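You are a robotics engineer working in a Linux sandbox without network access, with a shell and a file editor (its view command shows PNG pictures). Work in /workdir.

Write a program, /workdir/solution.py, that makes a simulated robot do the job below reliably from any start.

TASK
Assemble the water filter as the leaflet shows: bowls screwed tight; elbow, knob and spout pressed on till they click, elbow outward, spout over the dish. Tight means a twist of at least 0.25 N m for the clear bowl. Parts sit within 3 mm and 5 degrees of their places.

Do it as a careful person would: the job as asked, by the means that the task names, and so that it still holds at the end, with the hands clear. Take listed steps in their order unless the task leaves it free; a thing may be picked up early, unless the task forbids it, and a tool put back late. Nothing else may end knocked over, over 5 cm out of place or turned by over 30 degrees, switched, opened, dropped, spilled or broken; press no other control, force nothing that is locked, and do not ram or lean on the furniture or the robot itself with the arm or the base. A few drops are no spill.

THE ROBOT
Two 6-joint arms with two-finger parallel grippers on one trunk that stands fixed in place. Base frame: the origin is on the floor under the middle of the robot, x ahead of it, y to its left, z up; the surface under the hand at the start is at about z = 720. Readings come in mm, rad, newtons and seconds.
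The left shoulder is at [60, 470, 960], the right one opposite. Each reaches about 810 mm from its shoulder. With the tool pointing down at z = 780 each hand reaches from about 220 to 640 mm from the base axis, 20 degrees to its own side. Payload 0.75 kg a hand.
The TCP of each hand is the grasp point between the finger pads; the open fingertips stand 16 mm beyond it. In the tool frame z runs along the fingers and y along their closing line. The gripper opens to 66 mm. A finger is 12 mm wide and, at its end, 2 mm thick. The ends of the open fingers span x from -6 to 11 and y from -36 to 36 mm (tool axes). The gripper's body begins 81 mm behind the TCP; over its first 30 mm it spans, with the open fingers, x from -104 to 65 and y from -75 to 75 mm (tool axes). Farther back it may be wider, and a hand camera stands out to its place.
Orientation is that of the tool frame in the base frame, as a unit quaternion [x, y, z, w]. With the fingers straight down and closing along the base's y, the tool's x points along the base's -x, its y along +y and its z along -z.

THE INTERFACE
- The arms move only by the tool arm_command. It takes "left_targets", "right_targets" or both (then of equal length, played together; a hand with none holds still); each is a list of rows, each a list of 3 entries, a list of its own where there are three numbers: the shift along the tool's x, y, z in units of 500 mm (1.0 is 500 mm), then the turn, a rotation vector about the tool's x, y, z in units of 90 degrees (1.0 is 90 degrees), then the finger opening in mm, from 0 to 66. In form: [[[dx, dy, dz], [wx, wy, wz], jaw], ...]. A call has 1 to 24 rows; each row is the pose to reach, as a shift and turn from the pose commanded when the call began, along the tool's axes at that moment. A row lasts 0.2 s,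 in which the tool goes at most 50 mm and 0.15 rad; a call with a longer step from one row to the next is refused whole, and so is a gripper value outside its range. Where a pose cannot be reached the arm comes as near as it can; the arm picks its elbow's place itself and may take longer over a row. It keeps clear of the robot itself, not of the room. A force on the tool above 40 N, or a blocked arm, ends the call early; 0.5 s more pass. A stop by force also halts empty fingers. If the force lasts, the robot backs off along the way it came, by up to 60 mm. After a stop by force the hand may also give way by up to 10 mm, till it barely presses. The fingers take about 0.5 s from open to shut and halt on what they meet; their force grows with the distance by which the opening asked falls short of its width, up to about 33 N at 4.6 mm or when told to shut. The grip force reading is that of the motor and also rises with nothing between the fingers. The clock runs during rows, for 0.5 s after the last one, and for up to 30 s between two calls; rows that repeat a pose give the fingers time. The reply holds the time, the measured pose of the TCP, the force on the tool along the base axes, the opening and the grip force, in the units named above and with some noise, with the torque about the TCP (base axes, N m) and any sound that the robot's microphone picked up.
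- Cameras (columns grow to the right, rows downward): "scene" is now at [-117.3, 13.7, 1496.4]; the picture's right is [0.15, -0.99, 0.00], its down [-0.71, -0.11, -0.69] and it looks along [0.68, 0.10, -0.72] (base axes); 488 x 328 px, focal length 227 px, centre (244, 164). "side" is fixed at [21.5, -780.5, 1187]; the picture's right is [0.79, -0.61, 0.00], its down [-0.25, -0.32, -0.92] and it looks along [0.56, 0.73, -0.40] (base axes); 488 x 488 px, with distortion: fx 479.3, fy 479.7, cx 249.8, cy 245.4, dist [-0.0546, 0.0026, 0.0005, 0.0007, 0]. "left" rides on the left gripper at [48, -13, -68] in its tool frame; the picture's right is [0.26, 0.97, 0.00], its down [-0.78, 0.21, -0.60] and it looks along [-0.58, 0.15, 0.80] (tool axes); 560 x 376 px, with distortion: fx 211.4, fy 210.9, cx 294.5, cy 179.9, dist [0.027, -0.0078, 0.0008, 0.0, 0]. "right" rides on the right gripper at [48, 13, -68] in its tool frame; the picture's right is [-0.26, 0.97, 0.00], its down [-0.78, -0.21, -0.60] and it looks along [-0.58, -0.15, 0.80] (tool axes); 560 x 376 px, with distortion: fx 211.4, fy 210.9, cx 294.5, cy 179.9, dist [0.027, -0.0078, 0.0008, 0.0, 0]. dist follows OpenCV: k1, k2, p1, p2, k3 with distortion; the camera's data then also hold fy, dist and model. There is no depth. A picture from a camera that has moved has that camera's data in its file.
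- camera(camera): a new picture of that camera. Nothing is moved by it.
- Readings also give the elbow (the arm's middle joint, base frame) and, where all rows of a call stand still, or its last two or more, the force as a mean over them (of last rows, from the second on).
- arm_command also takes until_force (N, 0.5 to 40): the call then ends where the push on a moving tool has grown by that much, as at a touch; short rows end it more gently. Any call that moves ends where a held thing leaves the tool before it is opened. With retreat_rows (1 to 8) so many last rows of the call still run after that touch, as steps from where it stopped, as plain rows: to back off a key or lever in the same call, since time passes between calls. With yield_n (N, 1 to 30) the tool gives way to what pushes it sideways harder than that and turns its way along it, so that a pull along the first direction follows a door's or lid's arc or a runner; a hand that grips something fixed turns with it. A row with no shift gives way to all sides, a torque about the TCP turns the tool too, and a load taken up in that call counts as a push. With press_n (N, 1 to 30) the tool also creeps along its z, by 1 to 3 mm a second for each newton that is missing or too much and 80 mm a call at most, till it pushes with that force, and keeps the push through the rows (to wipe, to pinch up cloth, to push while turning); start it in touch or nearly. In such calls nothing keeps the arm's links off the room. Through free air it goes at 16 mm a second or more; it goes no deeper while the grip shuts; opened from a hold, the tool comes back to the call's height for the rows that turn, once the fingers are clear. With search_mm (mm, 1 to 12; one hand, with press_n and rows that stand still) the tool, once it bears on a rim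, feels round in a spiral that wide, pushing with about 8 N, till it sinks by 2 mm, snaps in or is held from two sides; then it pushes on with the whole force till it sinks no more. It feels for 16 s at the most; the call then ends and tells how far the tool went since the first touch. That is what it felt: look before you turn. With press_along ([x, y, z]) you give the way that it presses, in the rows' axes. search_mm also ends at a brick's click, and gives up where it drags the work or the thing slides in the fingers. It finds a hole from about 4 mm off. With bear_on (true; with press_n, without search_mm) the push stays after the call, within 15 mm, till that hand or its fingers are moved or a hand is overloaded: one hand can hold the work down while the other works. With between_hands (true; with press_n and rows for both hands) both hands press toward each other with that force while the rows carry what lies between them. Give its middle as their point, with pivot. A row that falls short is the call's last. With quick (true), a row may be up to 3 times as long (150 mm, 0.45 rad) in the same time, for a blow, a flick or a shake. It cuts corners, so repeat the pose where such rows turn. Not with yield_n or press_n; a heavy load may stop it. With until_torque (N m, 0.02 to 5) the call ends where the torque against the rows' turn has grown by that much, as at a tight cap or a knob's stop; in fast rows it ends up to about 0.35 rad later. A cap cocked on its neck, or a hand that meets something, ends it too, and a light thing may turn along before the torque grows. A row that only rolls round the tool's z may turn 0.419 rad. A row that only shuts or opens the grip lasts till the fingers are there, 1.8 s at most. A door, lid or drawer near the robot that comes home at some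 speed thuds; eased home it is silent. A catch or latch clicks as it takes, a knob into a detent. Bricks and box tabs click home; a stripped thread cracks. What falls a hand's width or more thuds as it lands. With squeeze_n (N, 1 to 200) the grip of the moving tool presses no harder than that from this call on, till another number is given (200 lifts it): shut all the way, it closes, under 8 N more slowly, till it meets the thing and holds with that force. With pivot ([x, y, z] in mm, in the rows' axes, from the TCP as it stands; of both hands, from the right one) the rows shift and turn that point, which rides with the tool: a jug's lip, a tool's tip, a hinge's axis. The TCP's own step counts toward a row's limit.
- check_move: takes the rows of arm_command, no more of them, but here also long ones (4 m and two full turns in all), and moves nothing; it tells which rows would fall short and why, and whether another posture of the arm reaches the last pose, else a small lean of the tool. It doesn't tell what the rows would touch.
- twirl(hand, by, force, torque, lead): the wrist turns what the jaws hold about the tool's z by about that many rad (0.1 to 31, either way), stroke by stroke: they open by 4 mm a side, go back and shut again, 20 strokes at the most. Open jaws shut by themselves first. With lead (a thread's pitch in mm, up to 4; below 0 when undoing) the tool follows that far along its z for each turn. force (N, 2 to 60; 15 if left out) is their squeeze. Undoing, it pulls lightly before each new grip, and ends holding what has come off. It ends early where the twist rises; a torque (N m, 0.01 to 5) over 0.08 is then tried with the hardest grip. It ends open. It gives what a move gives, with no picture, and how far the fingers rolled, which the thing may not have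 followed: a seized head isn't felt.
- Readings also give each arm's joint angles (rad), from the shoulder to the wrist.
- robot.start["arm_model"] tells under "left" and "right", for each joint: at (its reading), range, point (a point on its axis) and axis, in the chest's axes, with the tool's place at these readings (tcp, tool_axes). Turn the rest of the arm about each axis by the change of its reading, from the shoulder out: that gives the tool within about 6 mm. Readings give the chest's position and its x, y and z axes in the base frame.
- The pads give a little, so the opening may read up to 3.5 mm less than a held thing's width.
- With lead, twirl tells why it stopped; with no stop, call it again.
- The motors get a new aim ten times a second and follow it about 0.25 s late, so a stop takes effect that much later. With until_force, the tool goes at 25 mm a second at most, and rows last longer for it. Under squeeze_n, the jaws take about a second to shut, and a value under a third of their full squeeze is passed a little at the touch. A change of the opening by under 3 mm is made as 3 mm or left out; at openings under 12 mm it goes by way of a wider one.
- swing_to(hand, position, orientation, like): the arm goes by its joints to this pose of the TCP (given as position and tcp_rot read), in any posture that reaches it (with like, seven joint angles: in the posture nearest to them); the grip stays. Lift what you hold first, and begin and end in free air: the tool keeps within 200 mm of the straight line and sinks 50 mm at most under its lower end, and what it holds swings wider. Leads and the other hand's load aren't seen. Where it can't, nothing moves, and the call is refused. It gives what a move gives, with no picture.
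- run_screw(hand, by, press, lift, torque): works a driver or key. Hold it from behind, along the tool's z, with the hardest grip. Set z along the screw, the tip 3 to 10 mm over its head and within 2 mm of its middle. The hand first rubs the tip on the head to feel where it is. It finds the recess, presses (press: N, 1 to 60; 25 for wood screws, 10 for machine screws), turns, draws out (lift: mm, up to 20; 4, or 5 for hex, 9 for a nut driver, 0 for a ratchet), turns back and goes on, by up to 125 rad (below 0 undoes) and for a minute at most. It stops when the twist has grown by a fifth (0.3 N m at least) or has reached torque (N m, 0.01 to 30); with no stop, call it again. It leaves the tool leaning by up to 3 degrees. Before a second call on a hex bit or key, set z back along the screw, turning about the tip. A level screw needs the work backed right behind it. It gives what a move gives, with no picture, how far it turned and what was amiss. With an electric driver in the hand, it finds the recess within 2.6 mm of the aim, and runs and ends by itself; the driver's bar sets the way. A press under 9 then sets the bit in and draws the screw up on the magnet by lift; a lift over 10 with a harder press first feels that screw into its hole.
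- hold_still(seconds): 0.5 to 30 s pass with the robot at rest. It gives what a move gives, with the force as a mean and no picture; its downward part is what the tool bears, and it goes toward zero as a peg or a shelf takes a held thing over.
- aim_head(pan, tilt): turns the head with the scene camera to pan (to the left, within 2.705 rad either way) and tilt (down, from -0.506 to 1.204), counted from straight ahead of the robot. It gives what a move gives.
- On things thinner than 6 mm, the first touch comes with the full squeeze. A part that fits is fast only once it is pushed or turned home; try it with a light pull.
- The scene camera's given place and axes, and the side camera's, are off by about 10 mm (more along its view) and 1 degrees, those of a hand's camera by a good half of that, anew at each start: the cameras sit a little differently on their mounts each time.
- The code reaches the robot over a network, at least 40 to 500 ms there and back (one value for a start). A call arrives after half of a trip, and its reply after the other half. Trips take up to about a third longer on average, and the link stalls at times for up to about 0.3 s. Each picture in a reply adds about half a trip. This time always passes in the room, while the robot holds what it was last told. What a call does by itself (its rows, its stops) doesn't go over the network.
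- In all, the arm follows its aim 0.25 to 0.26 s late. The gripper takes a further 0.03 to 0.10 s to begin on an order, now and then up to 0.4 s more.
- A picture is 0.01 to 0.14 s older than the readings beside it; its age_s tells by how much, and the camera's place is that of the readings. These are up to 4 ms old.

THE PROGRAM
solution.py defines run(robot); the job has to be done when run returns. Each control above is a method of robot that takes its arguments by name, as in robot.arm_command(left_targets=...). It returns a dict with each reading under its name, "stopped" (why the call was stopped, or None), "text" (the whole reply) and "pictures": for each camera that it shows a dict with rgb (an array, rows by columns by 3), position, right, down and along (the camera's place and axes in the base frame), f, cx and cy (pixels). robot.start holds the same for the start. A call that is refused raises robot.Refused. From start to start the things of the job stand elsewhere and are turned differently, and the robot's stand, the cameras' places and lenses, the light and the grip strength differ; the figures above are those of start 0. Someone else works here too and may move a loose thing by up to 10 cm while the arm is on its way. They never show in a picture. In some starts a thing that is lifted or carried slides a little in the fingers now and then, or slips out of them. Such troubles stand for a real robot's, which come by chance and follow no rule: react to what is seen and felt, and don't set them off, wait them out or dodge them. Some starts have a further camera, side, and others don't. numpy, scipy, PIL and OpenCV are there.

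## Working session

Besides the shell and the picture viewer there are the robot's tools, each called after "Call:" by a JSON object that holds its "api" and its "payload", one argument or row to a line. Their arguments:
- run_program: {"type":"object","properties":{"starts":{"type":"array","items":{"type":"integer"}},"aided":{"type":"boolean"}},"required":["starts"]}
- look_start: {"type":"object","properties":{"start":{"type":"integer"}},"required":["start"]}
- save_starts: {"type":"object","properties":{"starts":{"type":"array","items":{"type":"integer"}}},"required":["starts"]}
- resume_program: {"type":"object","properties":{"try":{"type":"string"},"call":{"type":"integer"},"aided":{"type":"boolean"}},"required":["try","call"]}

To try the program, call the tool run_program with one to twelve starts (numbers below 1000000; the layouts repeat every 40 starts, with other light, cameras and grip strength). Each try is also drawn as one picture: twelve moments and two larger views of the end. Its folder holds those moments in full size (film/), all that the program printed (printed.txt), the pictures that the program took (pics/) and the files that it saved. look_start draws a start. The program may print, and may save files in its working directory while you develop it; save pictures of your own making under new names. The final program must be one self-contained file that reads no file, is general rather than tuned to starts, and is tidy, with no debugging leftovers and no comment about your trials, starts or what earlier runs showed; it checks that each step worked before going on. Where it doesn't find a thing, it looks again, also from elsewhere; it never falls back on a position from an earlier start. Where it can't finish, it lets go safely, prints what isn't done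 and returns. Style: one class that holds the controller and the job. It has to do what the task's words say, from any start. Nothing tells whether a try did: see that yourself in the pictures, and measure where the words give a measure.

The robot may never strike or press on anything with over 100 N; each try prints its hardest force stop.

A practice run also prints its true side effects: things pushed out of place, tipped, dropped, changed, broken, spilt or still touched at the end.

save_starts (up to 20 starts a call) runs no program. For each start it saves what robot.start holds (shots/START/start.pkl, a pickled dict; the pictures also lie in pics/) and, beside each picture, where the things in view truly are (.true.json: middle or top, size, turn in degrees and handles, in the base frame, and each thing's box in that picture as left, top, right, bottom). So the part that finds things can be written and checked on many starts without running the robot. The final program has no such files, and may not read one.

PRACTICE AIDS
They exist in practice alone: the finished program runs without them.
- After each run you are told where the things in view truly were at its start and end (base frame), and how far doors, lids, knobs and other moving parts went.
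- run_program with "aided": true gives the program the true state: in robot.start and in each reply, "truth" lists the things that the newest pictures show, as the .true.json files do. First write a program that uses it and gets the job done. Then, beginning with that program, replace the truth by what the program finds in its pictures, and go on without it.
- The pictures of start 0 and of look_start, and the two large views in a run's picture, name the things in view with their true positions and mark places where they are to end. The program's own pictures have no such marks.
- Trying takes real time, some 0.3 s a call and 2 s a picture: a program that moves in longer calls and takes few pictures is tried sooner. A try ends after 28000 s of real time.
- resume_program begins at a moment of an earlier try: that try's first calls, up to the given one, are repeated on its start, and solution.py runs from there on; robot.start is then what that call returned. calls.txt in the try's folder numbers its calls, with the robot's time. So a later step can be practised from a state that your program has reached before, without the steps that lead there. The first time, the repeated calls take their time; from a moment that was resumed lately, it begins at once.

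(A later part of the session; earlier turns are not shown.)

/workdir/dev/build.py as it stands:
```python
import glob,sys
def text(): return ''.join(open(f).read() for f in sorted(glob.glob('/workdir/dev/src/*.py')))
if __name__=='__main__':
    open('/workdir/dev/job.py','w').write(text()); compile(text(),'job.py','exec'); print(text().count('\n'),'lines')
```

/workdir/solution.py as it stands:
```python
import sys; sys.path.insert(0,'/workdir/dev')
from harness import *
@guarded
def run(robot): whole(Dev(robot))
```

Call:
{"api": "run_program", "payload": {
  "starts": [280,281,282,283,284,285,286,287,288,289],
  "aided": true
}}

```text
start 280: the program ran to its end; ended at 1667 s after 1029 calls; force stops 0; side effects: none; picture: runs/055_start280/film.png
truly, at the start (base frame, mm): red seal ring middle [413.0, 131.0, 734.0], turned -87.0 degrees; sediment candle middle [644.0, 362.0, 767.0], turned -2.0 degrees; red seal ring middle [415.0, 55.0, 734.0], turned -94.0 degrees; carbon candle middle [491.0, 352.0, 767.0], turned 129.0 degrees; red seal ring middle [414.0, -56.0, 734.0], turned -86.0 degrees; ceramic candle middle [382.0, 397.0, 767.0], turned -106.0 degrees; drip dish middle [544.0, -294.0, 732.0], turned -94.0 degrees; drip grid middle [418.0, -246.0, 727.0], turned -118.0 degrees; clear bowl middle [391.0, 258.0, 748.0], turned -57.0 degrees; clear bowl middle [658.0, 455.0, 748.0], turned 155.0 degrees; clear bowl middle [637.0, 153.0, 748.0], turned 56.0 degrees; blue inlet elbow middle [455.0, -432.0, 729.0], turned -60.0 degrees; green knob middle [557.0, -381.0, 730.0], turned 80.0 degrees; chrome spout middle [689.0, -293.0, 730.0], turned -14.0 degrees; filter base middle [525.0, 2.0, 746.0], turned -90.0 degrees
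truly, at the end (base frame, mm): red seal ring middle [517.0, 46.0, 750.0], turned -136.0 degrees; sediment candle middle [518.0, 133.0, 795.0], turned -17.0 degrees; red seal ring middle [518.0, 133.0, 750.0], turned -145.0 degrees; carbon candle middle [517.0, 46.0, 795.0], turned 12.0 degrees; red seal ring middle [516.0, -41.0, 750.0], turned -72.0 degrees; ceramic candle middle [516.0, -41.0, 795.0], turned 29.0 degrees; drip dish middle [516.0, -185.0, 743.0], turned -78.0 degrees; drip grid middle [516.0, -185.0, 756.0], turned -76.0 degrees; clear bowl middle [517.0, 46.0, 801.0], turned 175.0 degrees; clear bowl middle [517.0, 133.0, 801.0], turned -170.0 degrees; clear bowl middle [516.0, -41.0, 801.0], turned 96.0 degrees; blue inlet elbow middle [518.0, 206.0, 765.0], turned -92.0 degrees; green knob middle [488.0, -114.0, 759.0], turned 128.0 degrees; chrome spout middle [529.0, -148.0, 827.0], turned -91.0 degrees
calls 1025 real 2513s cpu 83s sim 1659.6 mem 295

start 281: the program ran to its end; ended at 1497 s after 844 calls; force stops 0; side effects: none; picture: runs/055_start281/film.png
truly, at the start (base frame, mm): red seal ring middle [314.0, 177.0, 734.0], turned -90.0 degrees; sediment candle middle [398.0, 395.0, 767.0], turned -97.0 degrees; red seal ring middle [316.0, 80.0, 734.0], turned -93.0 degrees; carbon candle middle [291.0, 484.0, 767.0], turned 110.0 degrees; red seal ring middle [314.0, 3.0, 734.0], turned -90.0 degrees; ceramic candle middle [298.0, 377.0, 767.0], turned 129.0 degrees; drip dish middle [542.0, -49.0, 732.0], turned 20.0 degrees; drip grid middle [320.0, -230.0, 727.0], turned 86.0 degrees; clear bowl middle [629.0, 400.0, 748.0], turned -167.0 degrees; clear bowl middle [486.0, 494.0, 748.0], turned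 -176.0 degrees; clear bowl middle [537.0, 204.0, 748.0], turned -112.0 degrees; blue inlet elbow middle [615.0, -167.0, 729.0], turned -180.0 degrees; green knob middle [298.0, -298.0, 730.0], turned -52.0 degrees; chrome spout middle [591.0, -356.0, 734.0], turned 3.0 degrees; filter base middle [425.0, 52.0, 746.0], turned -90.0 degrees; leaflet middle [700.0, 121.0, 853.0], turned -92.0 degrees
truly, at the end (base frame, mm): red seal ring middle [423.0, 12.0, 750.0], turned -132.0 degrees; sediment candle middle [425.0, 186.0, 795.0], turned -127.0 degrees; red seal ring middle [425.0, 185.0, 750.0], turned -123.0 degrees; carbon candle middle [425.0, 98.0, 795.0], turned -11.0 degrees; red seal ring middle [424.0, 99.0, 750.0], turned -143.0 degrees; ceramic candle middle [424.0, 12.0, 795.0], turned -141.0 degrees; drip dish middle [422.0, -132.0, 743.0], turned -23.0 degrees; drip grid middle [422.0, -132.0, 756.0], turned 101.0 degrees; clear bowl middle [425.0, 186.0, 801.0], turned 55.0 degrees; clear bowl middle [424.0, 99.0, 801.0], turned -169.0 degrees; clear bowl middle [423.0, 12.0, 801.0], turned -161.0 degrees; blue inlet elbow middle [425.0, 259.0, 765.0], turned -90.0 degrees; green knob middle [395.0, -61.0, 760.0], turned -172.0 degrees; chrome spout middle [436.0, -95.0, 827.0], turned -92.0 degrees
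calls 839 real 2222s cpu 68s sim 1487.0 mem 295

start 282: the program ran to its end; ended at 1426 s after 814 calls; force stops 0; side effects: none; picture: runs/055_start282/film.png
truly, at the start (base frame, mm): red seal ring middle [316.0, 31.0, 734.0], turned -93.0 degrees; sediment candle middle [530.0, -62.0, 767.0], turned -148.0 degrees; red seal ring middle [314.0, -60.0, 734.0], turned -90.0 degrees; carbon candle middle [304.0, 406.0, 767.0], turned -122.0 degrees; red seal ring middle [314.0, -147.0, 734.0], turned -90.0 degrees; ceramic candle middle [551.0, 84.0, 767.0], turned 8.0 degrees; drip dish middle [440.0, -420.0, 732.0], turned 25.0 degrees; drip grid middle [319.0, -253.0, 727.0], turned -66.0 degrees; clear bowl middle [437.0, 223.0, 748.0], turned -122.0 degrees; clear bowl middle [647.0, 314.0, 748.0], turned 17.0 degrees; clear bowl middle [406.0, 397.0, 748.0], turned -37.0 degrees; blue inlet elbow middle [588.0, -284.0, 729.0], turned 14.0 degrees; green knob middle [664.0, -325.0, 730.0], turned -92.0 degrees; chrome spout middle [584.0, -469.0, 730.0], turned -33.0 degrees; filter base middle [425.0, -98.0, 746.0], turned -90.0 degrees; leaflet middle [689.0, -16.0, 853.0], turned -89.0 degrees
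truly, at the end (base frame, mm): red seal ring middle [408.0, 35.0, 750.0], turned 178.0 degrees; sediment candle middle [407.0, 35.0, 795.0], turned -132.0 degrees; red seal ring middle [405.0, -51.0, 750.0], turned -63.0 degrees; carbon candle middle [406.0, -52.0, 795.0], turned 55.0 degrees; red seal ring middle [405.0, -139.0, 750.0], turned -43.0 degrees; ceramic candle middle [404.0, -138.0, 795.0], turned 51.0 degrees; drip dish middle [404.0, -283.0, 743.0], turned 61.0 degrees; drip grid middle [402.0, -283.0, 756.0], turned -29.0 degrees; clear bowl middle [407.0, 35.0, 801.0], turned -169.0 degrees; clear bowl middle [405.0, -139.0, 801.0], turned -64.0 degrees; clear bowl middle [406.0, -52.0, 801.0], turned 175.0 degrees; blue inlet elbow middle [408.0, 108.0, 765.0], turned -92.0 degrees; green knob middle [376.0, -211.0, 759.0], turned -21.0 degrees; chrome spout middle [417.0, -246.0, 827.0], turned -91.0 degrees
calls 810 real 2118s cpu 68s sim 1418.1 mem 295

start 283: the program ran to its end; ended at 1408 s after 801 calls; force stops 0; side effects: none; picture: runs/055_start283/film.png
truly, at the start (base frame, mm): red seal ring middle [311.0, 67.0, 734.0], turned -86.0 degrees; sediment candle middle [510.0, 224.0, 767.0], turned 76.0 degrees; red seal ring middle [314.0, -22.0, 734.0], turned -86.0 degrees; carbon candle middle [658.0, 298.0, 767.0], turned -70.0 degrees; red seal ring middle [314.0, -97.0, 734.0], turned -90.0 degrees; ceramic candle middle [436.0, 317.0, 767.0], turned 164.0 degrees; drip dish middle [448.0, -345.0, 732.0], turned 10.0 degrees; drip grid middle [268.0, -188.0, 727.0], turned 20.0 degrees; clear bowl middle [337.0, 311.0, 748.0], turned -155.0 degrees; clear bowl middle [320.0, 190.0, 748.0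], turned 145.0 degrees; clear bowl middle [332.0, 416.0, 748.0], turned -162.0 degrees; blue inlet elbow middle [332.0, -290.0, 729.0], turned 2.0 degrees; green knob middle [512.0, -23.0, 730.0], turned 93.0 degrees; chrome spout middle [515.0, -412.0, 738.0], turned 163.0 degrees; filter base middle [425.0, -48.0, 746.0], turned -90.0 degrees; leaflet middle [657.0, 16.0, 853.0], turned -87.0 degrees
truly, at the end (base frame, mm): red seal ring middle [410.0, 88.0, 750.0], turned -139.0 degrees; sediment candle middle [409.0, 88.0, 795.0], turned 72.0 degrees; red seal ring middle [408.0, 1.0, 750.0], turned -15.0 degrees; carbon candle middle [408.0, 1.0, 795.0], turned -14.0 degrees; red seal ring middle [406.0, -87.0, 750.0], turned -25.0 degrees; ceramic candle middle [407.0, -86.0, 795.0], turned -80.0 degrees; drip dish middle [404.0, -230.0, 743.0], turned 24.0 degrees; drip grid middle [403.0, -230.0, 756.0], turned 29.0 degrees; clear bowl middle [408.0, 1.0, 801.0], turned -171.0 degrees; clear bowl middle [409.0, 88.0, 801.0], turned 85.0 degrees; clear bowl middle [407.0, -86.0, 801.0], turned 174.0 degrees; blue inlet elbow middle [410.0, 161.0, 765.0], turned -90.0 degrees; green knob middle [377.0, -159.0, 759.0], turned 82.0 degrees; chrome spout middle [419.0, -193.0, 827.0], turned -90.0 degrees
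calls 797 real 2009s cpu 61s sim 1400.8 mem 292

start 284: the program ran to its end; ended at 1625 s after 944 calls; force stops 0; side effects: none; picture: runs/055_start284/film.png
truly, at the start (base frame, mm): red seal ring middle [364.0, -23.0, 734.0], turned -90.0 degrees; sediment candle middle [391.0, 205.0, 767.0], turned 173.0 degrees; red seal ring middle [362.0, -112.0, 734.0], turned -91.0 degrees; carbon candle middle [474.0, 214.0, 767.0], turned -61.0 degrees; red seal ring middle [360.0, -202.0, 734.0], turned -90.0 degrees; ceramic candle middle [591.0, -72.0, 767.0], turned -65.0 degrees; drip dish middle [578.0, -306.0, 732.0], turned -126.0 degrees; drip grid middle [421.0, -431.0, 727.0], turned -9.0 degrees; clear bowl middle [368.0, 339.0, 748.0], turned 49.0 degrees; clear bowl middle [673.0, 239.0, 748.0], turned -84.0 degrees; clear bowl middle [588.0, 132.0, 748.0], turned -4.0 degrees; blue inlet elbow middle [666.0, -536.0, 729.0], turned 118.0 degrees; green knob middle [567.0, -212.0, 730.0], turned 37.0 degrees; chrome spout middle [468.0, -568.0, 730.0], turned 116.0 degrees; filter base middle [475.0, -148.0, 746.0], turned -90.0 degrees; leaflet middle [753.0, -205.0, 853.0], turned -89.0 degrees
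truly, at the end (base frame, mm): red seal ring middle [475.0, -187.0, 750.0], turned 111.0 degrees; sediment candle middle [477.0, -13.0, 795.0], turned 11.0 degrees; red seal ring middle [476.0, -101.0, 750.0], turned 105.0 degrees; carbon candle middle [477.0, -101.0, 795.0], turned -125.0 degrees; red seal ring middle [476.0, -13.0, 750.0], turned 79.0 degrees; ceramic candle middle [476.0, -188.0, 795.0], turned -5.0 degrees; drip dish middle [475.0, -332.0, 743.0], turned -124.0 degrees; drip grid middle [475.0, -332.0, 756.0], turned 49.0 degrees; clear bowl middle [476.0, -14.0, 801.0], turned 85.0 degrees; clear bowl middle [476.0, -188.0, 801.0], turned -95.0 degrees; clear bowl middle [476.0, -101.0, 801.0], turned 158.0 degrees; blue inlet elbow middle [477.0, 59.0, 765.0], turned -90.0 degrees; green knob middle [448.0, -261.0, 759.0], turned 46.0 degrees; chrome spout middle [489.0, -295.0, 827.0], turned -91.0 degrees
calls 940 real 2375s cpu 89s sim 1618.0 mem 295

start 285: the program ran to its end; ended at 1650 s after 979 calls; force stops 0; side effects: none; picture: runs/055_start285/film.png
truly, at the start (base frame, mm): red seal ring middle [361.0, 30.0, 734.0], turned -86.0 degrees; sediment candle middle [438.0, 205.0, 767.0], turned -100.0 degrees; red seal ring middle [363.0, -73.0, 734.0], turned -89.0 degrees; carbon candle middle [362.0, 139.0, 767.0], turned -151.0 degrees; red seal ring middle [364.0, -147.0, 734.0], turned -90.0 degrees; ceramic candle middle [595.0, 49.0, 767.0], turned 18.0 degrees; drip dish middle [477.0, -377.0, 732.0], turned 78.0 degrees; drip grid middle [742.0, -324.0, 727.0], turned 128.0 degrees; clear bowl middle [584.0, 360.0, 748.0], turned 68.0 degrees; clear bowl middle [425.0, 424.0, 748.0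], turned 160.0 degrees; clear bowl middle [560.0, 187.0, 748.0], turned -10.0 degrees; blue inlet elbow middle [576.0, -111.0, 729.0], turned 129.0 degrees; green knob middle [334.0, -236.0, 730.0], turned 47.0 degrees; chrome spout middle [412.0, -494.0, 730.0], turned -78.0 degrees; filter base middle [475.0, -98.0, 746.0], turned -90.0 degrees
truly, at the end (base frame, mm): red seal ring middle [467.0, -53.0, 750.0], turned 145.0 degrees; sediment candle middle [467.0, 34.0, 795.0], turned 19.0 degrees; red seal ring middle [469.0, -140.0, 750.0], turned -43.0 degrees; carbon candle middle [468.0, -53.0, 795.0], turned 140.0 degrees; red seal ring middle [467.0, 34.0, 750.0], turned -30.0 degrees; ceramic candle middle [470.0, -140.0, 795.0], turned 127.0 degrees; drip dish middle [472.0, -284.0, 743.0], turned 92.0 degrees; drip grid middle [472.0, -285.0, 756.0], turned -176.0 degrees; clear bowl middle [467.0, 34.0, 801.0], turned 102.0 degrees; clear bowl middle [468.0, -53.0, 801.0], turned 147.0 degrees; clear bowl middle [469.0, -140.0, 801.0], turned 106.0 degrees; blue inlet elbow middle [466.0, 107.0, 765.0], turned -89.0 degrees; green knob middle [442.0, -214.0, 759.0], turned 57.0 degrees; chrome spout middle [485.0, -247.0, 827.0], turned -89.0 degrees
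calls 975 real 2413s cpu 87s sim 1642.6 mem 291

start 286: the program ran to its end; ended at 1289 s after 776 calls; force stops 0; side effects: none; picture: runs/055_start286/film.png
truly, at the start (base frame, mm): red seal ring middle [313.0, 86.0, 734.0], turned -88.0 degrees; sediment candle middle [305.0, 180.0, 767.0], turned 35.0 degrees; red seal ring middle [314.0, -10.0, 734.0], turned -90.0 degrees; carbon candle middle [298.0, 343.0, 767.0], turned 97.0 degrees; red seal ring middle [314.0, -97.0, 734.0], turned -90.0 degrees; ceramic candle middle [560.0, 60.0, 767.0], turned 51.0 degrees; drip dish middle [685.0, -366.0, 732.0], turned 93.0 degrees; drip grid middle [298.0, -214.0, 727.0], turned -160.0 degrees; clear bowl middle [394.0, 267.0, 748.0], turned 76.0 degrees; clear bowl middle [516.0, 355.0, 748.0], turned 128.0 degrees; clear bowl middle [591.0, 219.0, 748.0], turned 80.0 degrees; blue inlet elbow middle [544.0, -44.0, 729.0], turned 159.0 degrees; green knob middle [509.0, -206.0, 730.0], turned -91.0 degrees; chrome spout middle [425.0, -384.0, 730.0], turned -7.0 degrees; filter base middle [425.0, -48.0, 746.0], turned -90.0 degrees
truly, at the end (base frame, mm): red seal ring middle [421.0, 0.0, 750.0], turned 20.0 degrees; sediment candle middle [421.0, 88.0, 795.0], turned 46.0 degrees; red seal ring middle [421.0, 87.0, 750.0], turned 51.0 degrees; carbon candle middle [421.0, 1.0, 795.0], turned -163.0 degrees; red seal ring middle [419.0, -87.0, 750.0], turned 118.0 degrees; ceramic candle middle [420.0, -87.0, 795.0], turned 106.0 degrees; drip dish middle [419.0, -230.0, 743.0], turned -160.0 degrees; drip grid middle [418.0, -230.0, 756.0], turned -160.0 degrees; clear bowl middle [420.0, 1.0, 801.0], turned 176.0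 degrees; clear bowl middle [421.0, 88.0, 801.0], turned 79.0 degrees; clear bowl middle [420.0, -86.0, 801.0], turned 144.0 degrees; blue inlet elbow middle [422.0, 161.0, 765.0], turned -90.0 degrees; green knob middle [391.0, -159.0, 759.0], turned -80.0 degrees; chrome spout middle [432.0, -193.0, 827.0], turned -91.0 degrees
calls 772 real 1918s cpu 53s sim 1281.5 mem 292

start 287: the program ran to its end; ended at 1442 s after 866 calls; force stops 0; side effects: none; picture: runs/055_start287/film.png
truly, at the start (base frame, mm): red seal ring middle [313.0, 119.0, 734.0], turned -92.0 degrees; sediment candle middle [395.0, 405.0, 767.0], turned -83.0 degrees; red seal ring middle [314.0, 40.0, 734.0], turned -90.0 degrees; carbon candle middle [362.0, 309.0, 767.0], turned 176.0 degrees; red seal ring middle [317.0, -37.0, 734.0], turned -90.0 degrees; ceramic candle middle [529.0, 121.0, 767.0], turned 156.0 degrees; drip dish middle [323.0, -211.0, 732.0], turned -75.0 degrees; drip grid middle [350.0, -309.0, 727.0], turned -78.0 degrees; clear bowl middle [541.0, 200.0, 748.0], turned -57.0 degrees; clear bowl middle [467.0, 435.0, 748.0], turned 96.0 degrees; clear bowl middle [451.0, 302.0, 769.0], turned -114.0 degrees; blue inlet elbow middle [525.0, -74.0, 729.0], turned -155.0 degrees; green knob middle [544.0, 26.0, 730.0], turned -149.0 degrees; chrome spout middle [533.0, -355.0, 730.0], turned 36.0 degrees; filter base middle [425.0, 2.0, 746.0], turned -90.0 degrees; leaflet middle [716.0, 15.0, 853.0], turned -84.0 degrees
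truly, at the end (base frame, mm): red seal ring middle [412.0, 141.0, 750.0], turned -29.0 degrees; sediment candle middle [412.0, 141.0, 795.0], turned -114.0 degrees; red seal ring middle [412.0, 54.0, 750.0], turned -152.0 degrees; carbon candle middle [410.0, 54.0, 795.0], turned 99.0 degrees; red seal ring middle [410.0, -33.0, 750.0], turned 140.0 degrees; ceramic candle middle [409.0, -33.0, 795.0], turned -116.0 degrees; drip dish middle [407.0, -177.0, 743.0], turned -76.0 degrees; drip grid middle [408.0, -176.0, 756.0], turned -37.0 degrees; clear bowl middle [409.0, -33.0, 801.0], turned 161.0 degrees; clear bowl middle [411.0, 54.0, 801.0], turned -171.0 degrees; clear bowl middle [412.0, 141.0, 801.0], turned -134.0 degrees; blue inlet elbow middle [413.0, 214.0, 765.0], turned -91.0 degrees; green knob middle [380.0, -106.0, 759.0], turned -101.0 degrees; chrome spout middle [422.0, -140.0, 827.0], turned -90.0 degrees
calls 862 real 2199s cpu 76s sim 1434.2 mem 294

start 288: the program ran to its end; ended at 2101 s after 1011 calls; force stops 0; side effects: none; picture: runs/055_start288/film.png
truly, at the start (base frame, mm): red seal ring middle [414.0, 86.0, 734.0], turned -89.0 degrees; sediment candle middle [678.0, 348.0, 767.0], turned 137.0 degrees; red seal ring middle [415.0, -20.0, 734.0], turned -95.0 degrees; carbon candle middle [389.0, 338.0, 767.0], turned -148.0 degrees; red seal ring middle [414.0, -97.0, 734.0], turned -90.0 degrees; ceramic candle middle [632.0, 240.0, 767.0], turned -27.0 degrees; drip dish middle [415.0, -253.0, 732.0], turned 170.0 degrees; drip grid middle [410.0, -424.0, 727.0], turned -177.0 degrees; clear bowl middle [586.0, 363.0, 748.0], turned 85.0 degrees; clear bowl middle [456.0, 435.0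, 748.0], turned 30.0 degrees; clear bowl middle [453.0, 242.0, 748.0], turned -154.0 degrees; blue inlet elbow middle [518.0, -360.0, 729.0], turned -72.0 degrees; green knob middle [561.0, -429.0, 730.0], turned -121.0 degrees; chrome spout middle [654.0, -413.0, 735.0], turned 166.0 degrees; filter base middle [525.0, -48.0, 746.0], turned -90.0 degrees
truly, at the end (base frame, mm): red seal ring middle [518.0, 83.0, 750.0], turned 41.0 degrees; sediment candle middle [518.0, 83.0, 795.0], turned -140.0 degrees; red seal ring middle [518.0, -3.0, 750.0], turned -51.0 degrees; carbon candle middle [518.0, -3.0, 795.0], turned 10.0 degrees; red seal ring middle [518.0, -91.0, 750.0], turned -47.0 degrees; ceramic candle middle [518.0, -91.0, 795.0], turned -95.0 degrees; drip dish middle [518.0, -234.0, 743.0], turned 155.0 degrees; drip grid middle [518.0, -234.0, 756.0], turned -106.0 degrees; clear bowl middle [518.0, 83.0, 801.0], turned 69.0 degrees; clear bowl middle [518.0, -91.0, 801.0], turned -126.0 degrees; clear bowl middle [518.0, -4.0, 801.0], turned 146.0 degrees; blue inlet elbow middle [518.0, 157.0, 765.0], turned -91.0 degrees; green knob middle [490.0, -164.0, 759.0], turned -84.0 degrees; chrome spout middle [532.0, -198.0, 827.0], turned -90.0 degrees
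Mishap: the ring has slid in the fingers.
Mishap: the bowl has slid in the fingers.
Mishap: the load has slipped out of the fingers.
calls 1007 real 2770s cpu 65s sim 2091.5 mem 293

start 289: the program ran to its end; ended at 1560 s after 914 calls; force stops 0; side effects: none; picture: runs/055_start289/film.png
truly, at the start (base frame, mm): red seal ring middle [364.0, 70.0, 734.0], turned -88.0 degrees; sediment candle middle [362.0, 175.0, 767.0], turned 88.0 degrees; red seal ring middle [364.0, -10.0, 734.0], turned -90.0 degrees; carbon candle middle [595.0, 147.0, 767.0], turned -5.0 degrees; red seal ring middle [364.0, -105.0, 734.0], turned -96.0 degrees; ceramic candle middle [501.0, 420.0, 767.0], turned -30.0 degrees; drip dish middle [439.0, -333.0, 732.0], turned 85.0 degrees; drip grid middle [344.0, -255.0, 727.0], turned 101.0 degrees; clear bowl middle [469.0, 316.0, 748.0], turned -48.0 degrees; clear bowl middle [579.0, 11.0, 748.0], turned 106.0 degrees; clear bowl middle [333.0, 364.0, 748.0], turned -103.0 degrees; blue inlet elbow middle [498.0, -458.0, 729.0], turned 155.0 degrees; green knob middle [346.0, -183.0, 730.0], turned -73.0 degrees; chrome spout middle [573.0, -170.0, 734.0], turned -50.0 degrees; filter base middle [475.0, -48.0, 746.0], turned -90.0 degrees
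truly, at the end (base frame, mm): red seal ring middle [462.0, 82.0, 750.0], turned 36.0 degrees; sediment candle middle [462.0, 82.0, 795.0], turned -150.0 degrees; red seal ring middle [456.0, -92.0, 750.0], turned -33.0 degrees; carbon candle middle [460.0, -5.0, 795.0], turned -22.0 degrees; red seal ring middle [460.0, -5.0, 750.0], turned -54.0 degrees; ceramic candle middle [457.0, -93.0, 795.0], turned 55.0 degrees; drip dish middle [454.0, -237.0, 743.0], turned 113.0 degrees; drip grid middle [453.0, -237.0, 756.0], turned 114.0 degrees; clear bowl middle [457.0, -92.0, 801.0], turned 109.0 degrees; clear bowl middle [460.0, -5.0, 801.0], turned -157.0 degrees; clear bowl middle [462.0, 82.0, 801.0], turned 99.0 degrees; blue inlet elbow middle [463.0, 155.0, 765.0], turned -91.0 degrees; green knob middle [428.0, -165.0, 759.0], turned -45.0 degrees; chrome spout middle [469.0, -200.0, 827.0], turned -91.0 degrees
calls 910 real 2315s cpu 64s sim 1552.8 mem 292
```

```bash
cd /workdir; rm -rf dev/src_055; cp -r dev/src dev/src_055
for s in 280 281 282 283 284 285 286 287 288 289; do echo -n "$s: "; grep -o "heard[^|]*" runs/055_start$s/calls_dev.txt | sort | uniq -c | tr '\n' ';'; python3 - <<E
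import re
L=open('runs/055_start$s/log.txt').read().split('\n'); out=[]
for i,l in enumerate(L):
    if ' tighten ' in l and ' tighten ' not in L[i+1]: out.append(l.split()[2])
print(' tight',out)
E
done; grep -B6 -A3 "trouble" runs/055_start288/log.txt | grep -v settled | cut -c1-140
```

```text
280:       3 heard: snap ; tight ['0.49', '0.59', '0.34', '0.66']
281:       1 heard: pop ;      3 heard: snap ; tight ['0.48', '0.44', '0.62']
282:       3 heard: snap ; tight ['0.48', '0.45', '0.61']
283:       3 heard: snap ; tight ['0.48', '0.50', '0.50']
284:       3 heard: snap ; tight ['0.44', '0.47', '0.44', '0.55']
285:       3 heard: snap ; tight ['0.30', '0.29', '0.47', '0.41', '0.42']
286:       3 heard: snap ; tight ['0.46', '0.47', '0.45']
287:       3 heard: snap ; tight ['0.45', '0.45', '0.25', '0.48']
288:       3 heard: snap ; tight ['0.58', '0.52', '0.67']
289:       3 heard: snap ; tight ['0.64', '0.44', '0.38', '0.42']
#136 move ring right 2.10 31.78 32.10 4 True
#140 close ring 0.98 92 [0.61 -0.50 -0.36 0.35 0.95 0.02]
#142 close ring 0.75 61 [0.20 -0.35 -0.14 -0.93 -1.00 0.00]
#148 gripped [2.30] [33.2]
#150 held ring 0.39 21 [-0.72 0.14 1.21 -0.97 -1.77 -0.10] [2.30]
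#150 trouble the ring has slid in the fingers
#167 base 0.92 934 [-0.01 0.15 0.15 -0.05 -0.12 -0.01]
#176 found ring 1.41 0.90 [413.5 -94.2 731.6 -0.01 -0.02 0.03]
--
#587 move bowl left 3.64 26.50 70.00 52 True
#592 close bowl 0.89 192 [2.57 -0.38 0.51 0.27 -1.10 0.01]
#594 close bowl 0.89 193 [0.17 0.06 -0.12 -0.01 0.26 0.00]
#597 gripped [49.8] [32.9]
#599 held bowl 0.04 8 [-5.3 -1.23 3.6 -2.51 9.9 0.04] [51.5]
#599 trouble the bowl has slid in the fingers
#600 trouble the load has slipped out of the fingers
#612 base 0.90 373 [0.17 -0.22 -0.05 -0.05 -0.07 0.04]
#622 found bowl 1.39 0.88 [392.4 449.8 750.1 -0.31 1.59 0.30]
#622 move bowl left 5.74 32.18 60.00 52 False
```

```bash
cd /workdir && cat dev/src/e_find.py dev/src/f_plan.py | head -270
```

```text
    # ------------------------------------------------------------ finding things

    def named(self, name):
        return [thing for thing in self.things if thing.name == name]

    @staticmethod
    def nearest_views(views, room, pose, count=4):
        """The views that show most of a thing, from closest by."""
        points = carry(pose, room.balls[:, :3])
        worth = [visibility(view, points) ** 2 / norm(view.pose[:3, 3] - points.mean(0)) for view in views]
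        return [views[i] for i in np.argsort(worth)[::-1][:count] if worth[i] > 0] or views[:1]

    def may_rest(self, thing, pose, slack):
        """Whether this place is not taken by anything else."""
        kind = thing.kind
        if min(norm((carry(pose, kind.middle) - arm.root)[:2]) for arm in self.arms) > 800 and thing.name != 'leaflet':
            return False
        for other in self.things:
            if other is not thing and other.pose is not None:
                apart = 100 if {thing.name, other.name} == {'rack', 'stand'} else 25 * (other.name == thing.name)
                if norm(carry(other.pose, other.kind.middle) - carry(pose, kind.middle)) < apart:
                    return False
        cores = [foot + axis * length / 2 for foot, axis, length, _, bore in kind.room.rounds if not bore]
        points = carry(pose, np.vstack([kind.room.balls[:, :3], kind.probes[0][2]] + cores))
        points[:, 2] = np.maximum(points[:, 2], TABLE)
        return self.gaps(points, 0, self.obstacles([thing])).min() > -slack

    def candidates(self, thing, views, table, count):
        """Fits of a thing at its likeliest places, the best first. What has been carried may also have come down on the base."""
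        kind, found, results = thing.kind, [], []
        levels = [(0, self.table)]
        if thing.tried and thing.name in MOVABLE:
            levels += [(high[2], outline_of(self.base, low, high)) for low, high in BASE.room.boxes]
        for rest, (level, outline) in product(kind.rests, levels):
            step = 360 if kind.symmetric and rest[2, 2] > 0.99 else 4 if np.ptp(kind.room.balls[:, :3]) > 130 else 15
            spots = match(table, kind, shift(level * Z) @ rest, np.radians(np.arange(0, 360, step)), 4 + count, outline)
            found += best_of([(score, pose) for score, pose in best_of(spots, 32) if self.may_rest(thing, pose, 10)], 2 + 4 * count)
        found = best_of(found, 6 + 6 * count)
        if thing.name == 'spout':
            found += [(0.6, stand.pose @ ON_STAND) for stand in self.named('stand') if stand.pose is not None]
        for score, pose in found:
            near = self.nearest_views(views, kind.room, pose)
            leeway = dict(spout=6, elbow=5, ring=4).get(thing.name, 1.5)
            result = self.refit(near, thing, pose, (10, leeway), (leeway, 10), (7, 5, 3, 2))
            result = self.refit(near, thing, result.pose, (10, leeway), (leeway, 10), (4, 3, 2))
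            result.worth = result.count / (result.count / max(result.share, 0.01) + 15) + 0.5 * score
            results.append(result)
        return sorted(results, key=lambda result: -result.worth)

    def locate(self, things, views, table):
        """Seeks these things on a chart of the views. Those not found are left without a pose."""
        for thing in things:
            thing.pose = None
        for name in KINDS:
            wanted = [thing for thing in things if thing.name == name]
            for result in self.candidates(wanted[0], views, table, len(wanted)) if wanted else ():
                if wanted and result.share > 0.42 and result.worth > 0.68 and self.may_rest(wanted[0], result.pose, 5):
                    self.note('found', name, result.worth, result.share, untwist(result.pose))
                    wanted.pop(0).pose = result.pose

    def viewpoints(self, arm, targets, count, away=(170, 260), lean=0.7):
        """Free and widely differing postures from which the hand's camera sees these targets."""
        targets = targets[self.random.integers(len(targets), size=900)]
        heading, tilt, roll, away = self.random.uniform((-1.0, -0.1, -1.2, away[0]), (1.0, lean, 1.2, away[1]), (900, 4)).T
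        heading += np.arctan2(*(targets - arm.root).T[1::-1])
        q = self.solve(arm, pointing(targets, heading, tilt, roll) @ shift(away[:, None] * -Z))
        q = q[((q > LOW + 0.1) & (q < HIGH - 0.1)).all(1) & (np.abs(q[:, 5]) < 1.9) & (self.body_gap(arm, q) > 20)]
        q = q[(self.clearance(arm, q, self.swept_balls(arm), self.in_the_way(arm)) > 20) & (self.tool(arm, q)[:, 2, 3] > TABLE + 140)]
        tour = [q[np.argmin(norm(q - np.median(q, 0)))]] if len(q) else []
        while 0 < len(tour) < count:
            tour.append(q[np.argmax(norm((q[:, None] - tour) * [3, 2, 2, 1, 1.5, 0.7]).min(1))])
        return tour

    def views_of(self, place, count, scatter=0.0, away=(170, 260)):
        """Views of a place by the hand on its side."""
        arm = min(self.arms, key=lambda arm: norm(arm.root - place))
        arm.jaw = 66.0
        return [self.look_from(arm, q) for q in self.viewpoints(arm, place + circle(scatter, 0), count, away)]

    def survey(self, things, views=None):
        """Seeks these things on the whole table, in new views as long as any is missing."""
        for _ in range(3):
            views = views or [view for arm in self.arms for view in self.overview(arm, 1.0)]
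            table = chart(views)
            self.table = table_top(table) if self.table is None else self.table
            self.locate(things, views, table)
            things, views = [thing for thing in things if thing.pose is None], None
            if not things:
                return

    def seek(self, thing):
        """Finds a thing again that is no longer where it was, close by or else anywhere."""
        if thing.pose is not None:
            place = np.r_[carry(thing.pose, thing.kind.middle)[:2], TABLE + 20]
            views = self.views_of(place, 4, 50, (200, 280))
            self.locate([thing], views, chart(views, place[:2] - 240, place[:2] + 240))
        if thing.pose is None:
            self.survey([thing])

    # ------------------------------------------------------------ planning

    def obstacles(self, without=()):
        """The room and pose of all that stands about."""
        things = [(thing.kind.room, thing.pose) for thing in self.things
                  if thing.pose is not None and not any(thing is other for other in without)]
        return [(BASE.room, self.base), (BODY, np.eye(4))] + things

    def in_the_way(self, arm):
        """All that an arm has to keep clear of as it travels."""
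        busy = [(HAND, self.tool(other)) for other in self.arms if other is not arm and other.load]
        return self.obstacles([arm.load.thing] if arm.load else []) + self.unseen + busy

    @staticmethod
    def gaps(points, radii, obstacles):
        """The gap between each ball and the nearest obstacle, up to 30 mm."""
        gap = np.minimum(points[..., 2] - TABLE - radii, 30)
        radii, (x, y, z) = np.broadcast_to(radii, gap.shape), np.moveaxis(points, -1, 0).copy()
        reach = radii + 30
        for room, pose in obstacles:
            corners, pad = carry(pose, room.balls[:, :3]), room.balls[:, 3].max() + 2
            low, high = corners.min(0) - pad, corners.max(0) + pad
            near = (z - reach < high[2]) & (y + reach > low[1]) & (y - reach < high[1]) & (x + reach > low[0]) & (x - reach < high[0])
            if near.any():
                gap[near] = np.minimum(gap[near], distance(room, carry(inv(pose), points[near])) - radii[near])
        return gap

    def clearance(self, arm, q, balls, obstacles):
        """The least gap around the forearm and the balls that ride with the tool, for each posture."""
        frames = links(arm.root + arm.errors[:3], q + arm.errors[3:9])
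        points = np.concatenate([carry(frames[-1], balls[:, :3]), carry(frames[2], np.outer((-50, -110, -170), Z))], -2)
        return self.gaps(points, np.r_[balls[:, 3], 40, 40, 40], obstacles).min(-1)

    def swept_balls(self, arm):
        balls = hand_balls(arm.side, min(arm.jaw, 66) if arm.load is None else arm.load.width)
        if arm.load is None:
            return balls
        load = arm.load.thing.kind.room.balls
        return np.r_[balls, np.c_[carry(arm.load.pose, load[:, :3]), load[:, 3]]]

    @staticmethod
    def body_gap(arm, q):
        """How much nearer to its body the robot would let the hand come, roughly."""
        x, y, z = np.moveaxis(carry(links(arm.root, q)[-1], BODY_GUARD[:, :3]), -1, 0)
        trunk = np.hypot(np.maximum(x - 152, 0), np.maximum(np.abs(z - 800) - 12, 0))
        shoulder = np.hypot(np.maximum(np.hypot(x - arm.root[0], y - arm.root[1]) - 55, 0), np.maximum(z - 1020, 0))
        return (np.minimum(trunk, shoulder) - BODY_GUARD[:, 3]).min(-1)

    def strain(self, arm, q):
        """A cost that grows as a posture nears the arm's limits or the robot's body."""
        room, gap = np.minimum(q - LOW, HIGH - q), self.body_gap(arm, q)
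        cost = 2 * (np.maximum(1 - room / [0.3, 0.2, 0.45, 0.4, 0.35, 0.8], 0) ** 2).sum(-1) + 0.03 * (q[..., 3] ** 2 + q[..., 5] ** 2)
        cost += 10 * np.maximum(0.75 - q[..., 2], 0) + 0.3 * np.maximum(15 - gap, 0)
        return np.where((room.min(-1) > 0) & (gap > -14), cost, np.inf)

    def route(self, arm, goal):
        """A fine path in joint space that keeps clear of everything, through random waypoints if need be.

        Away from its ends it stays above the loose parts, since any of them may have been moved.
        """
        ends, balls = np.array([self.joints(arm), goal]), self.swept_balls(arm)
        obstacles, lever = self.in_the_way(arm), [600, 600, 500, 200, 280, 110]

        def room(q):
            height = (carry(self.tool(arm, q), balls[:, :3])[..., 2] - balls[:, 3]).min(-1) - TABLE
            return np.stack([self.clearance(arm, q, balls, obstacles), self.body_gap(arm, q), height], -1)

        def is_free(q, widening):
            away = norm((q[..., None, :] - ends) * lever)[..., None]
            return (room(q) >= np.minimum((at_ends + away * widening).min(-2), [18, 18, 110])).all(-1)

        spread = self.random.uniform([-0.2, -0.6, -0.35, -0.2, -0.35, -0.2], [0.2, 0, 0.35, 0.2, 0.35, 0.2], (80, 6))
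        share = np.clip(self.random.uniform(-0.7, 1.7, (80, 1)), 0, 1)
        nodes = ends[0] + share * (ends[1] - ends[0]) + spread * self.random.uniform(0.2, 1, (80, 1))
        rises = np.arange(1, 7)[:, None, None]
        raised = [ends + rises * [0, -0.08, 0, 0, 0.04, 0], self.solve(arm, shift(rises * 30 * Z) @ self.tool(arm, ends))]
        nodes = np.clip(np.r_[np.reshape(raised, (-1, 6)), nodes], LOW, HIGH)
        nodes, at_ends = np.r_[ends, [arm.home], nodes[(room(nodes) > [20, 20, 115]).all(1)]], room(ends) - [1, 1, 8]
        for widening in np.array([(0.1, 0.1, 0.45), (0.05, 0.05, 0.2), (0.02, 0.02, 0.05)]):
            lengths = norm((nodes[:, None] - nodes) * lever) + 60
            for detours in range(600):
                if detours == 40:
                    lengths *= [is_free((node + nodes) / 2, widening) for node in nodes]
                total, before = dijkstra(lengths, indices=1, return_predecessors=True)
                if not np.isfinite(total[0]):
                    break
                stops = [0]
                while stops[-1] != 1:
                    stops.append(before[stops[-1]])
                legs = {leg: np.linspace(*nodes[list(leg)], int(lengths[leg] / 12)) for leg in zip(stops, stops[1:])}
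                blocked = [leg for leg, path in legs.items() if not is_free(path, widening).all()]
                if not blocked:
                    return np.concatenate(list(legs.values()))
                for leg in blocked:
                    lengths[leg] = lengths[leg[::-1]] = 0
        raise Trouble('there is no free way for the arm')

    def travel(self, arm, goal):
        """Goes to a posture through free air, the other arm out of the way unless it holds something."""
        for other in self.arms:
            if other is not arm and not other.load and norm(self.joints(other) - other.home) > 0.15:
                self.follow(other, self.route(other, other.home), afresh=not other.adrift)
                self.swing(other, other.home)
        self.follow(arm, self.route(arm, goal), 30 if arm.load else 42, afresh=not arm.adrift)

    def pose_costs(self, arm, T, width, rise, others):
        """What it costs to bring the open hand to each pose along its fingers, and to raise it from there."""
        q = self.solve(arm, np.stack([T, T @ shift(-STAND_OFF / 2 * Z), T @ shift(-STAND_OFF * Z), shift(rise * Z) @ T]))
        cost = self.strain(arm, q).max(0) + np.where(np.abs(q - q[0]).max((0, -1)) > 1.0, np.inf, 0) + 0.6 * (1 + T[:, 2, 2])
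        for stage in range(4):
            live = np.isfinite(cost)
            gap = self.clearance(arm, q[stage, live], hand_balls(arm.side, opening_for(width)), others)
            cost[live] += np.where(gap < 1.2, np.inf, (stage == 0) * 3 / np.maximum(gap, 1))
        return cost

    def handling_costs(self, arm, kind, poses, rise, others, hooked=False, any_yaw=False):
        """For each pose of a thing and each hold on it, a cost and the tool's pose. A round thing is held from its best side."""
        poses = poses[:, None, None] @ spin(2, AROUND if kind.symmetric or any_yaw else [0.0])
        T = poses @ spin(0, HOOK * hooked) @ kind.holds[:, None]
        cost = np.where(T[..., 2, 2] < 0.2, (self.self_collisions(arm, kind) + kind.penalties / 2)[:, None], np.inf)
        if hooked:
            cost += self.strain(arm, self.solve(arm, poses @ shift([0, 5, -6]) @ spin(0, 0.6 * HOOK) @ kind.holds[:, None])) / 2
        for width in np.unique(kind.widths):
            live = np.argwhere(np.isfinite(cost) & (kind.widths[:, None] == width))
            for batch in (tuple(live[first:first + 3000].T) for first in range(0, len(live), 3000)):
                cost[batch] += self.pose_costs(arm, T[batch], width, rise, others)
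        return cost.min(2), np.take_along_axis(T, cost.argmin(2)[..., None, None, None], 2)[:, :, 0]

    @staticmethod
    def self_collisions(arm, kind):
        """Infinite for the holds in which the open hand would touch the thing itself."""
        balls = np.array([hand_balls(arm.side, opening_for(width)) for width in kind.widths])
        gaps = [distance(kind.room, carry(kind.holds @ shift(-back * Z), balls[..., :3])) - balls[..., 3] for back in (0, 15, 30)]
        return np.where(np.min(gaps, (0, 2)) < 2, np.inf, 0)

    def stopovers(self, thing, others):
        """Poses in which a thing can be set down to be taken anew, at roomy places that both hands reach well."""
        kind = thing.kind
        places = block(np.arange(200, 700, 12.0), np.arange(-500, 500, 12.0), TABLE + 3)
        room = np.min([distance(other, carry(inv(pose), places)) for other, pose in others] + [inside(self.table, places) - 12], 0)
        room[room < np.abs(kind.room.balls[:, 1]).max() + 16] = -np.inf
        away, sites = np.array([norm(places - arm.root) for arm in self.arms]), []
        own = np.abs(away[norm(thing.pose[:3, 3] - [arm.root for arm in self.arms]).argmin()] - 450)
        for cost in 4 * [away.max(0) - 3 * np.minimum(room, 60), own - 4 * np.minimum(room, 100), away.max(0) - 4 * np.minimum(room, 100)]:
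            best = np.argmin(np.where(room > 0, cost, np.inf))
            if room[best] > 0:
                sites.append(places[best] - 3 * Z)
                room[norm(places - places[best]) < 70] = -np.inf
        poses = [np.zeros((0, 4, 4))]
        for rest in kind.rests[:2 if thing.name == 'spout' else 3]:
            upright = rest[2, 2] > 0.9
            if upright or abs(thing.pose[2, 2]) < 0.5 and (kind.symmetric or rest[2, 1] * thing.pose[2, 1] > 0):
                yaws = spin(2, [0.0] if upright and kind.symmetric else AROUND[::2])
                poses += [shift(site) @ yaws @ shift(-carry(rest, kind.middle) * [1, 1, 0]) @ rest for site in sites[:9 if len(yaws) > 1 and thing.name != 'spout' else None]]
        poses = np.concatenate(poses)
        points = carry(poses, kind.room.balls[:, :3])
        free = (self.gaps(points + 20 * Z, 16, [(other, shift(20 * Z) @ pose) for other, pose in others]) > 0) & (inside(self.table, points) > 20)
        return poses[free.all(1)]

    def rack_places(self, ring):
        """The free places on the rack, where a ring can be set down to be taken anew."""
        taken = [other.pose[:3, 3] for other in self.named('ring') if other is not ring and other.pose is not None]
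        poses = [rack.pose @ shift([0, y, 12]) for rack in self.named('rack') if rack.pose is not None for y in range(-90, 91, 20)]
        return np.reshape([pose for pose in poses if all(norm(pose[:3, 3] - place) > 64 for place in taken)], (-1, 4, 4))

    def plan(self, thing, seat, later=None, early=False):
        """The next move of a thing toward its seat: the arm, the hold, and where it is taken and put.

        later holds the obstacles as they will be at the thing's turn. An early move is made before they are there.
        Where there is no better way, the fingertips may graze what the thing lies on.
```

View /workdir/runs/055_start288/film.png

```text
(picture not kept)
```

```bash
cd /workdir && grep -n "heard: pop" runs/055_start281/calls_dev.txt | cut -c1-420; n=$(grep "heard: pop" runs/055_start281/calls_dev.txt | sed 's/#\([0-9]*\).*/\1/'); awk -v n=$n '{k=substr($1,2)+0; if (k>n-14 && k<n+12) print}' runs/055_start281/log.txt | cut -c1-150; python3 - <<'E'
for s in (280,285,287,289):
    L=open(f'runs/055_start{s}/log.txt').read().split('\n'); cur=[]
    for i,l in enumerate(L):
        w=l.split()
        if len(w)>1 and w[1]=='tighten':
            if not cur: head=L[i-1][:70]
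            cur.append((float(w[2]),float(w[3])))
            if ' tighten ' not in L[i+1]: print(s,head,'\n    ',' '.join(f'{a:.2f}' for a,b in cur[-14:]),f'n={len(cur)} roll {cur[-1][1]-cur[0][1]:.1f} last5 {cur[-1][1]-cur[-min(5,len(cur))][1]:.1f}'); cur=[]
E
```

```text
554:#699 arm_command {'right_targets': 3} :: clock: 1260.5 | left_position: [356.3, 514.6, 1028.1] | left_tcp_rot: [-0.075, 0.996, 0.003, 0.044] | left_wrist_force: [-0.9, 0.2, -0.8] | left_moment: [-0.02, 0.01, -0.01] | left_width: 30.3 | left_grasp_force: 0.1 | left_joint angles: [-0.15, -0.246, 0.0, 1.944, 0.0, 1.354, 0.0] | left_elbow: [45.0, 468.1, 1265.0] | right_position: [396.0, -63.0, 766.4] | right_tcp_rot:
#689 settled 2 [0.31 0.44 0.85 0.18 0.20 -0.14]
#689 lowered knob [0.53 0.07 20.1 0.26 0.02 0.14] [-3.8 -3.0 1.20] None
#691 lowered knob [-1.11 0.40 11.9 0.18 -0.12 0.15] [-4.9 -7.1 4.9] None
#692 lowered knob [-0.30 0.76 -1.10 0.01 0.91 0.33] [0.60 -1.00 2.70] stopped in row 7 (right hand): it sank and bears again, or is held from two side
#692 lowered knob [-0.30 0.76 -1.10 0.01 0.91 0.33] [0.60 -1.00 2.70] stopped in row 7 (right hand): it sank and bears again, or is held from two side
#693 push 10 [-1.30 -1.60 8.6] [399.2 -67.2 764.5] False None
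#694 push 18 [0.30 0.30 20.9] [398.9 -67.2 762.9] False None
#695 push 24 [0.40 1.40 26.8] [398.9 -67.2 762.8] False None
#696 push 29 [2.10 1.90 29.0] [398.9 -67.1 762.8] False None
#697 push 33 [-1.80 0.30 30.5] [398.9 -67.2 762.8] False None
#698 push 35 [-0.40 0.00 38.4] [398.9 -67.1 762.6] True None
#703 base 0.96 134 [0.05 -0.14 0.16 0.03 0.04 -0.00]
#703 inspect knob 0.95 61 [0.32 0.28 -1.72 -0.49 0.47 -0.00]
#703 truth base [424.0, 52.0] -90.0 knob[-29, -113, 40] y-172 t0
#703 checkpoint step 11
#703 move dish right 2.27 19.80 20.00 56 True
#705 close dish 0.89 117 [1.28 -0.70 -0.42 0.32 0.21 -0.04]
#707 close dish 0.92 122 [-0.06 0.15 0.01 0.43 0.02 -0.01]
#710 settled 2 [-0.77 0.03 0.10 -0.28 -0.09 0.05]
280 #379 stroke 3.03 -0.19 [-5.1 2.70 -1.00] [49.3] True 
     0.15 0.12 -0.02 0.17 0.21 0.23 0.33 0.36 0.28 0.31 0.30 0.58 0.49 n=13 roll 3.6 last5 0.4
280 #531 stroke 3.03 -0.13 [2.70 -1.90 0.30] [50.7] True 
     0.03 0.38 0.33 0.37 0.59 n=5 roll 0.6 last5 0.6
280 #607 stroke 0.42 -0.05 [-2.60 -1.70 -4.6] [50.8] True 
     0.34 0.36 0.36 0.33 0.32 0.36 0.33 0.33 0.35 0.34 0.30 0.33 0.32 0.34 n=30 roll 9.2 last5 1.3
280 #745 stroke 3.31 -0.12 [0.30 2.30 4.8] [50.7] True 
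     0.29 0.28 0.40 0.41 0.34 0.66 n=6 roll 0.4 last5 0.4
285 #359 stroke 0.81 -0.02 [-3.2 3.2 -3.1] [50.4] True 
     0.38 0.34 0.26 0.31 0.26 0.30 0.32 0.32 0.31 0.33 0.36 0.29 0.33 0.30 n=30 roll 9.1 last5 1.1
285 #467 stroke 2.78 -0.15 [-1.20 1.30 -1.50] [50.6] True 
     0.28 0.28 0.25 0.28 0.26 0.27 0.27 0.30 0.27 0.26 0.33 0.33 0.32 0.29 n=30 roll 10.1 last5 0.9
285 #504 stroke 2.94 -0.28 [-1.50 2.00 2.30] [51.8] True 
     0.19 0.17 0.37 0.37 0.31 0.47 0.41 0.41 0.51 0.47 n=10 roll 1.1 last5 0.5
285 #625 stroke 3.03 -0.33 [-3.4 -3.7 0.50] [50.4] True 
     -0.11 0.19 0.32 0.30 0.45 0.39 0.33 0.53 0.41 n=9 roll 1.1 last5 0.6
285 #768 stroke 3.00 -0.29 [-2.30 -1.40 0.20] [51.8] True 
     -0.02 0.13 0.27 0.37 0.27 0.46 0.40 0.29 0.42 0.37 0.37 0.54 0.42 n=13 roll 2.1 last5 0.4
287 #345 stroke 3.00 -0.17 [-0.20 0.10 -0.10] [50.3] True 
     0.13 0.15 0.17 0.17 0.24 0.28 0.26 0.29 0.30 0.42 0.37 0.30 0.49 0.45 n=17 roll 5.5 last5 0.5
287 #460 stroke 3.03 -0.16 [-1.30 0.70 1.60] [51.9] True 
     0.28 0.42 0.35 0.46 0.37 0.44 0.37 0.35 0.48 0.42 0.39 0.40 0.48 0.45 n=22 roll 4.9 last5 0.9
287 #592 stroke 3.03 -0.12 [-1.30 -2.90 0.00] [51.5] True 
     0.43 0.38 0.34 0.42 0.38 0.34 0.42 0.42 0.36 0.30 0.35 0.31 0.30 0.25 n=30 roll 8.8 last5 1.5
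287 #630 stroke 3.06 -0.20 [-1.80 -2.80 -4.1] [50.3] True 
     0.07 0.22 0.35 0.56 0.48 n=5 roll 0.2 last5 0.2
289 #385 stroke 3.03 -0.31 [1.00 -0.70 0.40] [50.4] True 
     0.01 0.42 0.35 0.42 0.36 0.39 0.64 n=7 roll 0.8 last5 0.5
289 #537 stroke 3.03 -0.11 [4.0 3.1 2.40] [50.4] True 
     0.02 0.12 0.37 0.49 0.44 n=5 roll 0.6 last5 0.6
289 #643 stroke 3.17 -0.15 [-1.20 -1.30 -0.10] [51.4] True 
     0.22 0.32 0.28 0.36 0.25 0.39 0.27 0.37 0.26 0.38 0.31 0.23 0.25 0.38 n=30 roll 11.0 last5 1.3
289 #684 stroke 3.19 -0.22 [-1.90 -2.00 -2.40] [50.8] True 
     -0.00 0.38 0.26 0.29 0.51 0.42 n=6 roll 0.9 last5 0.6
```

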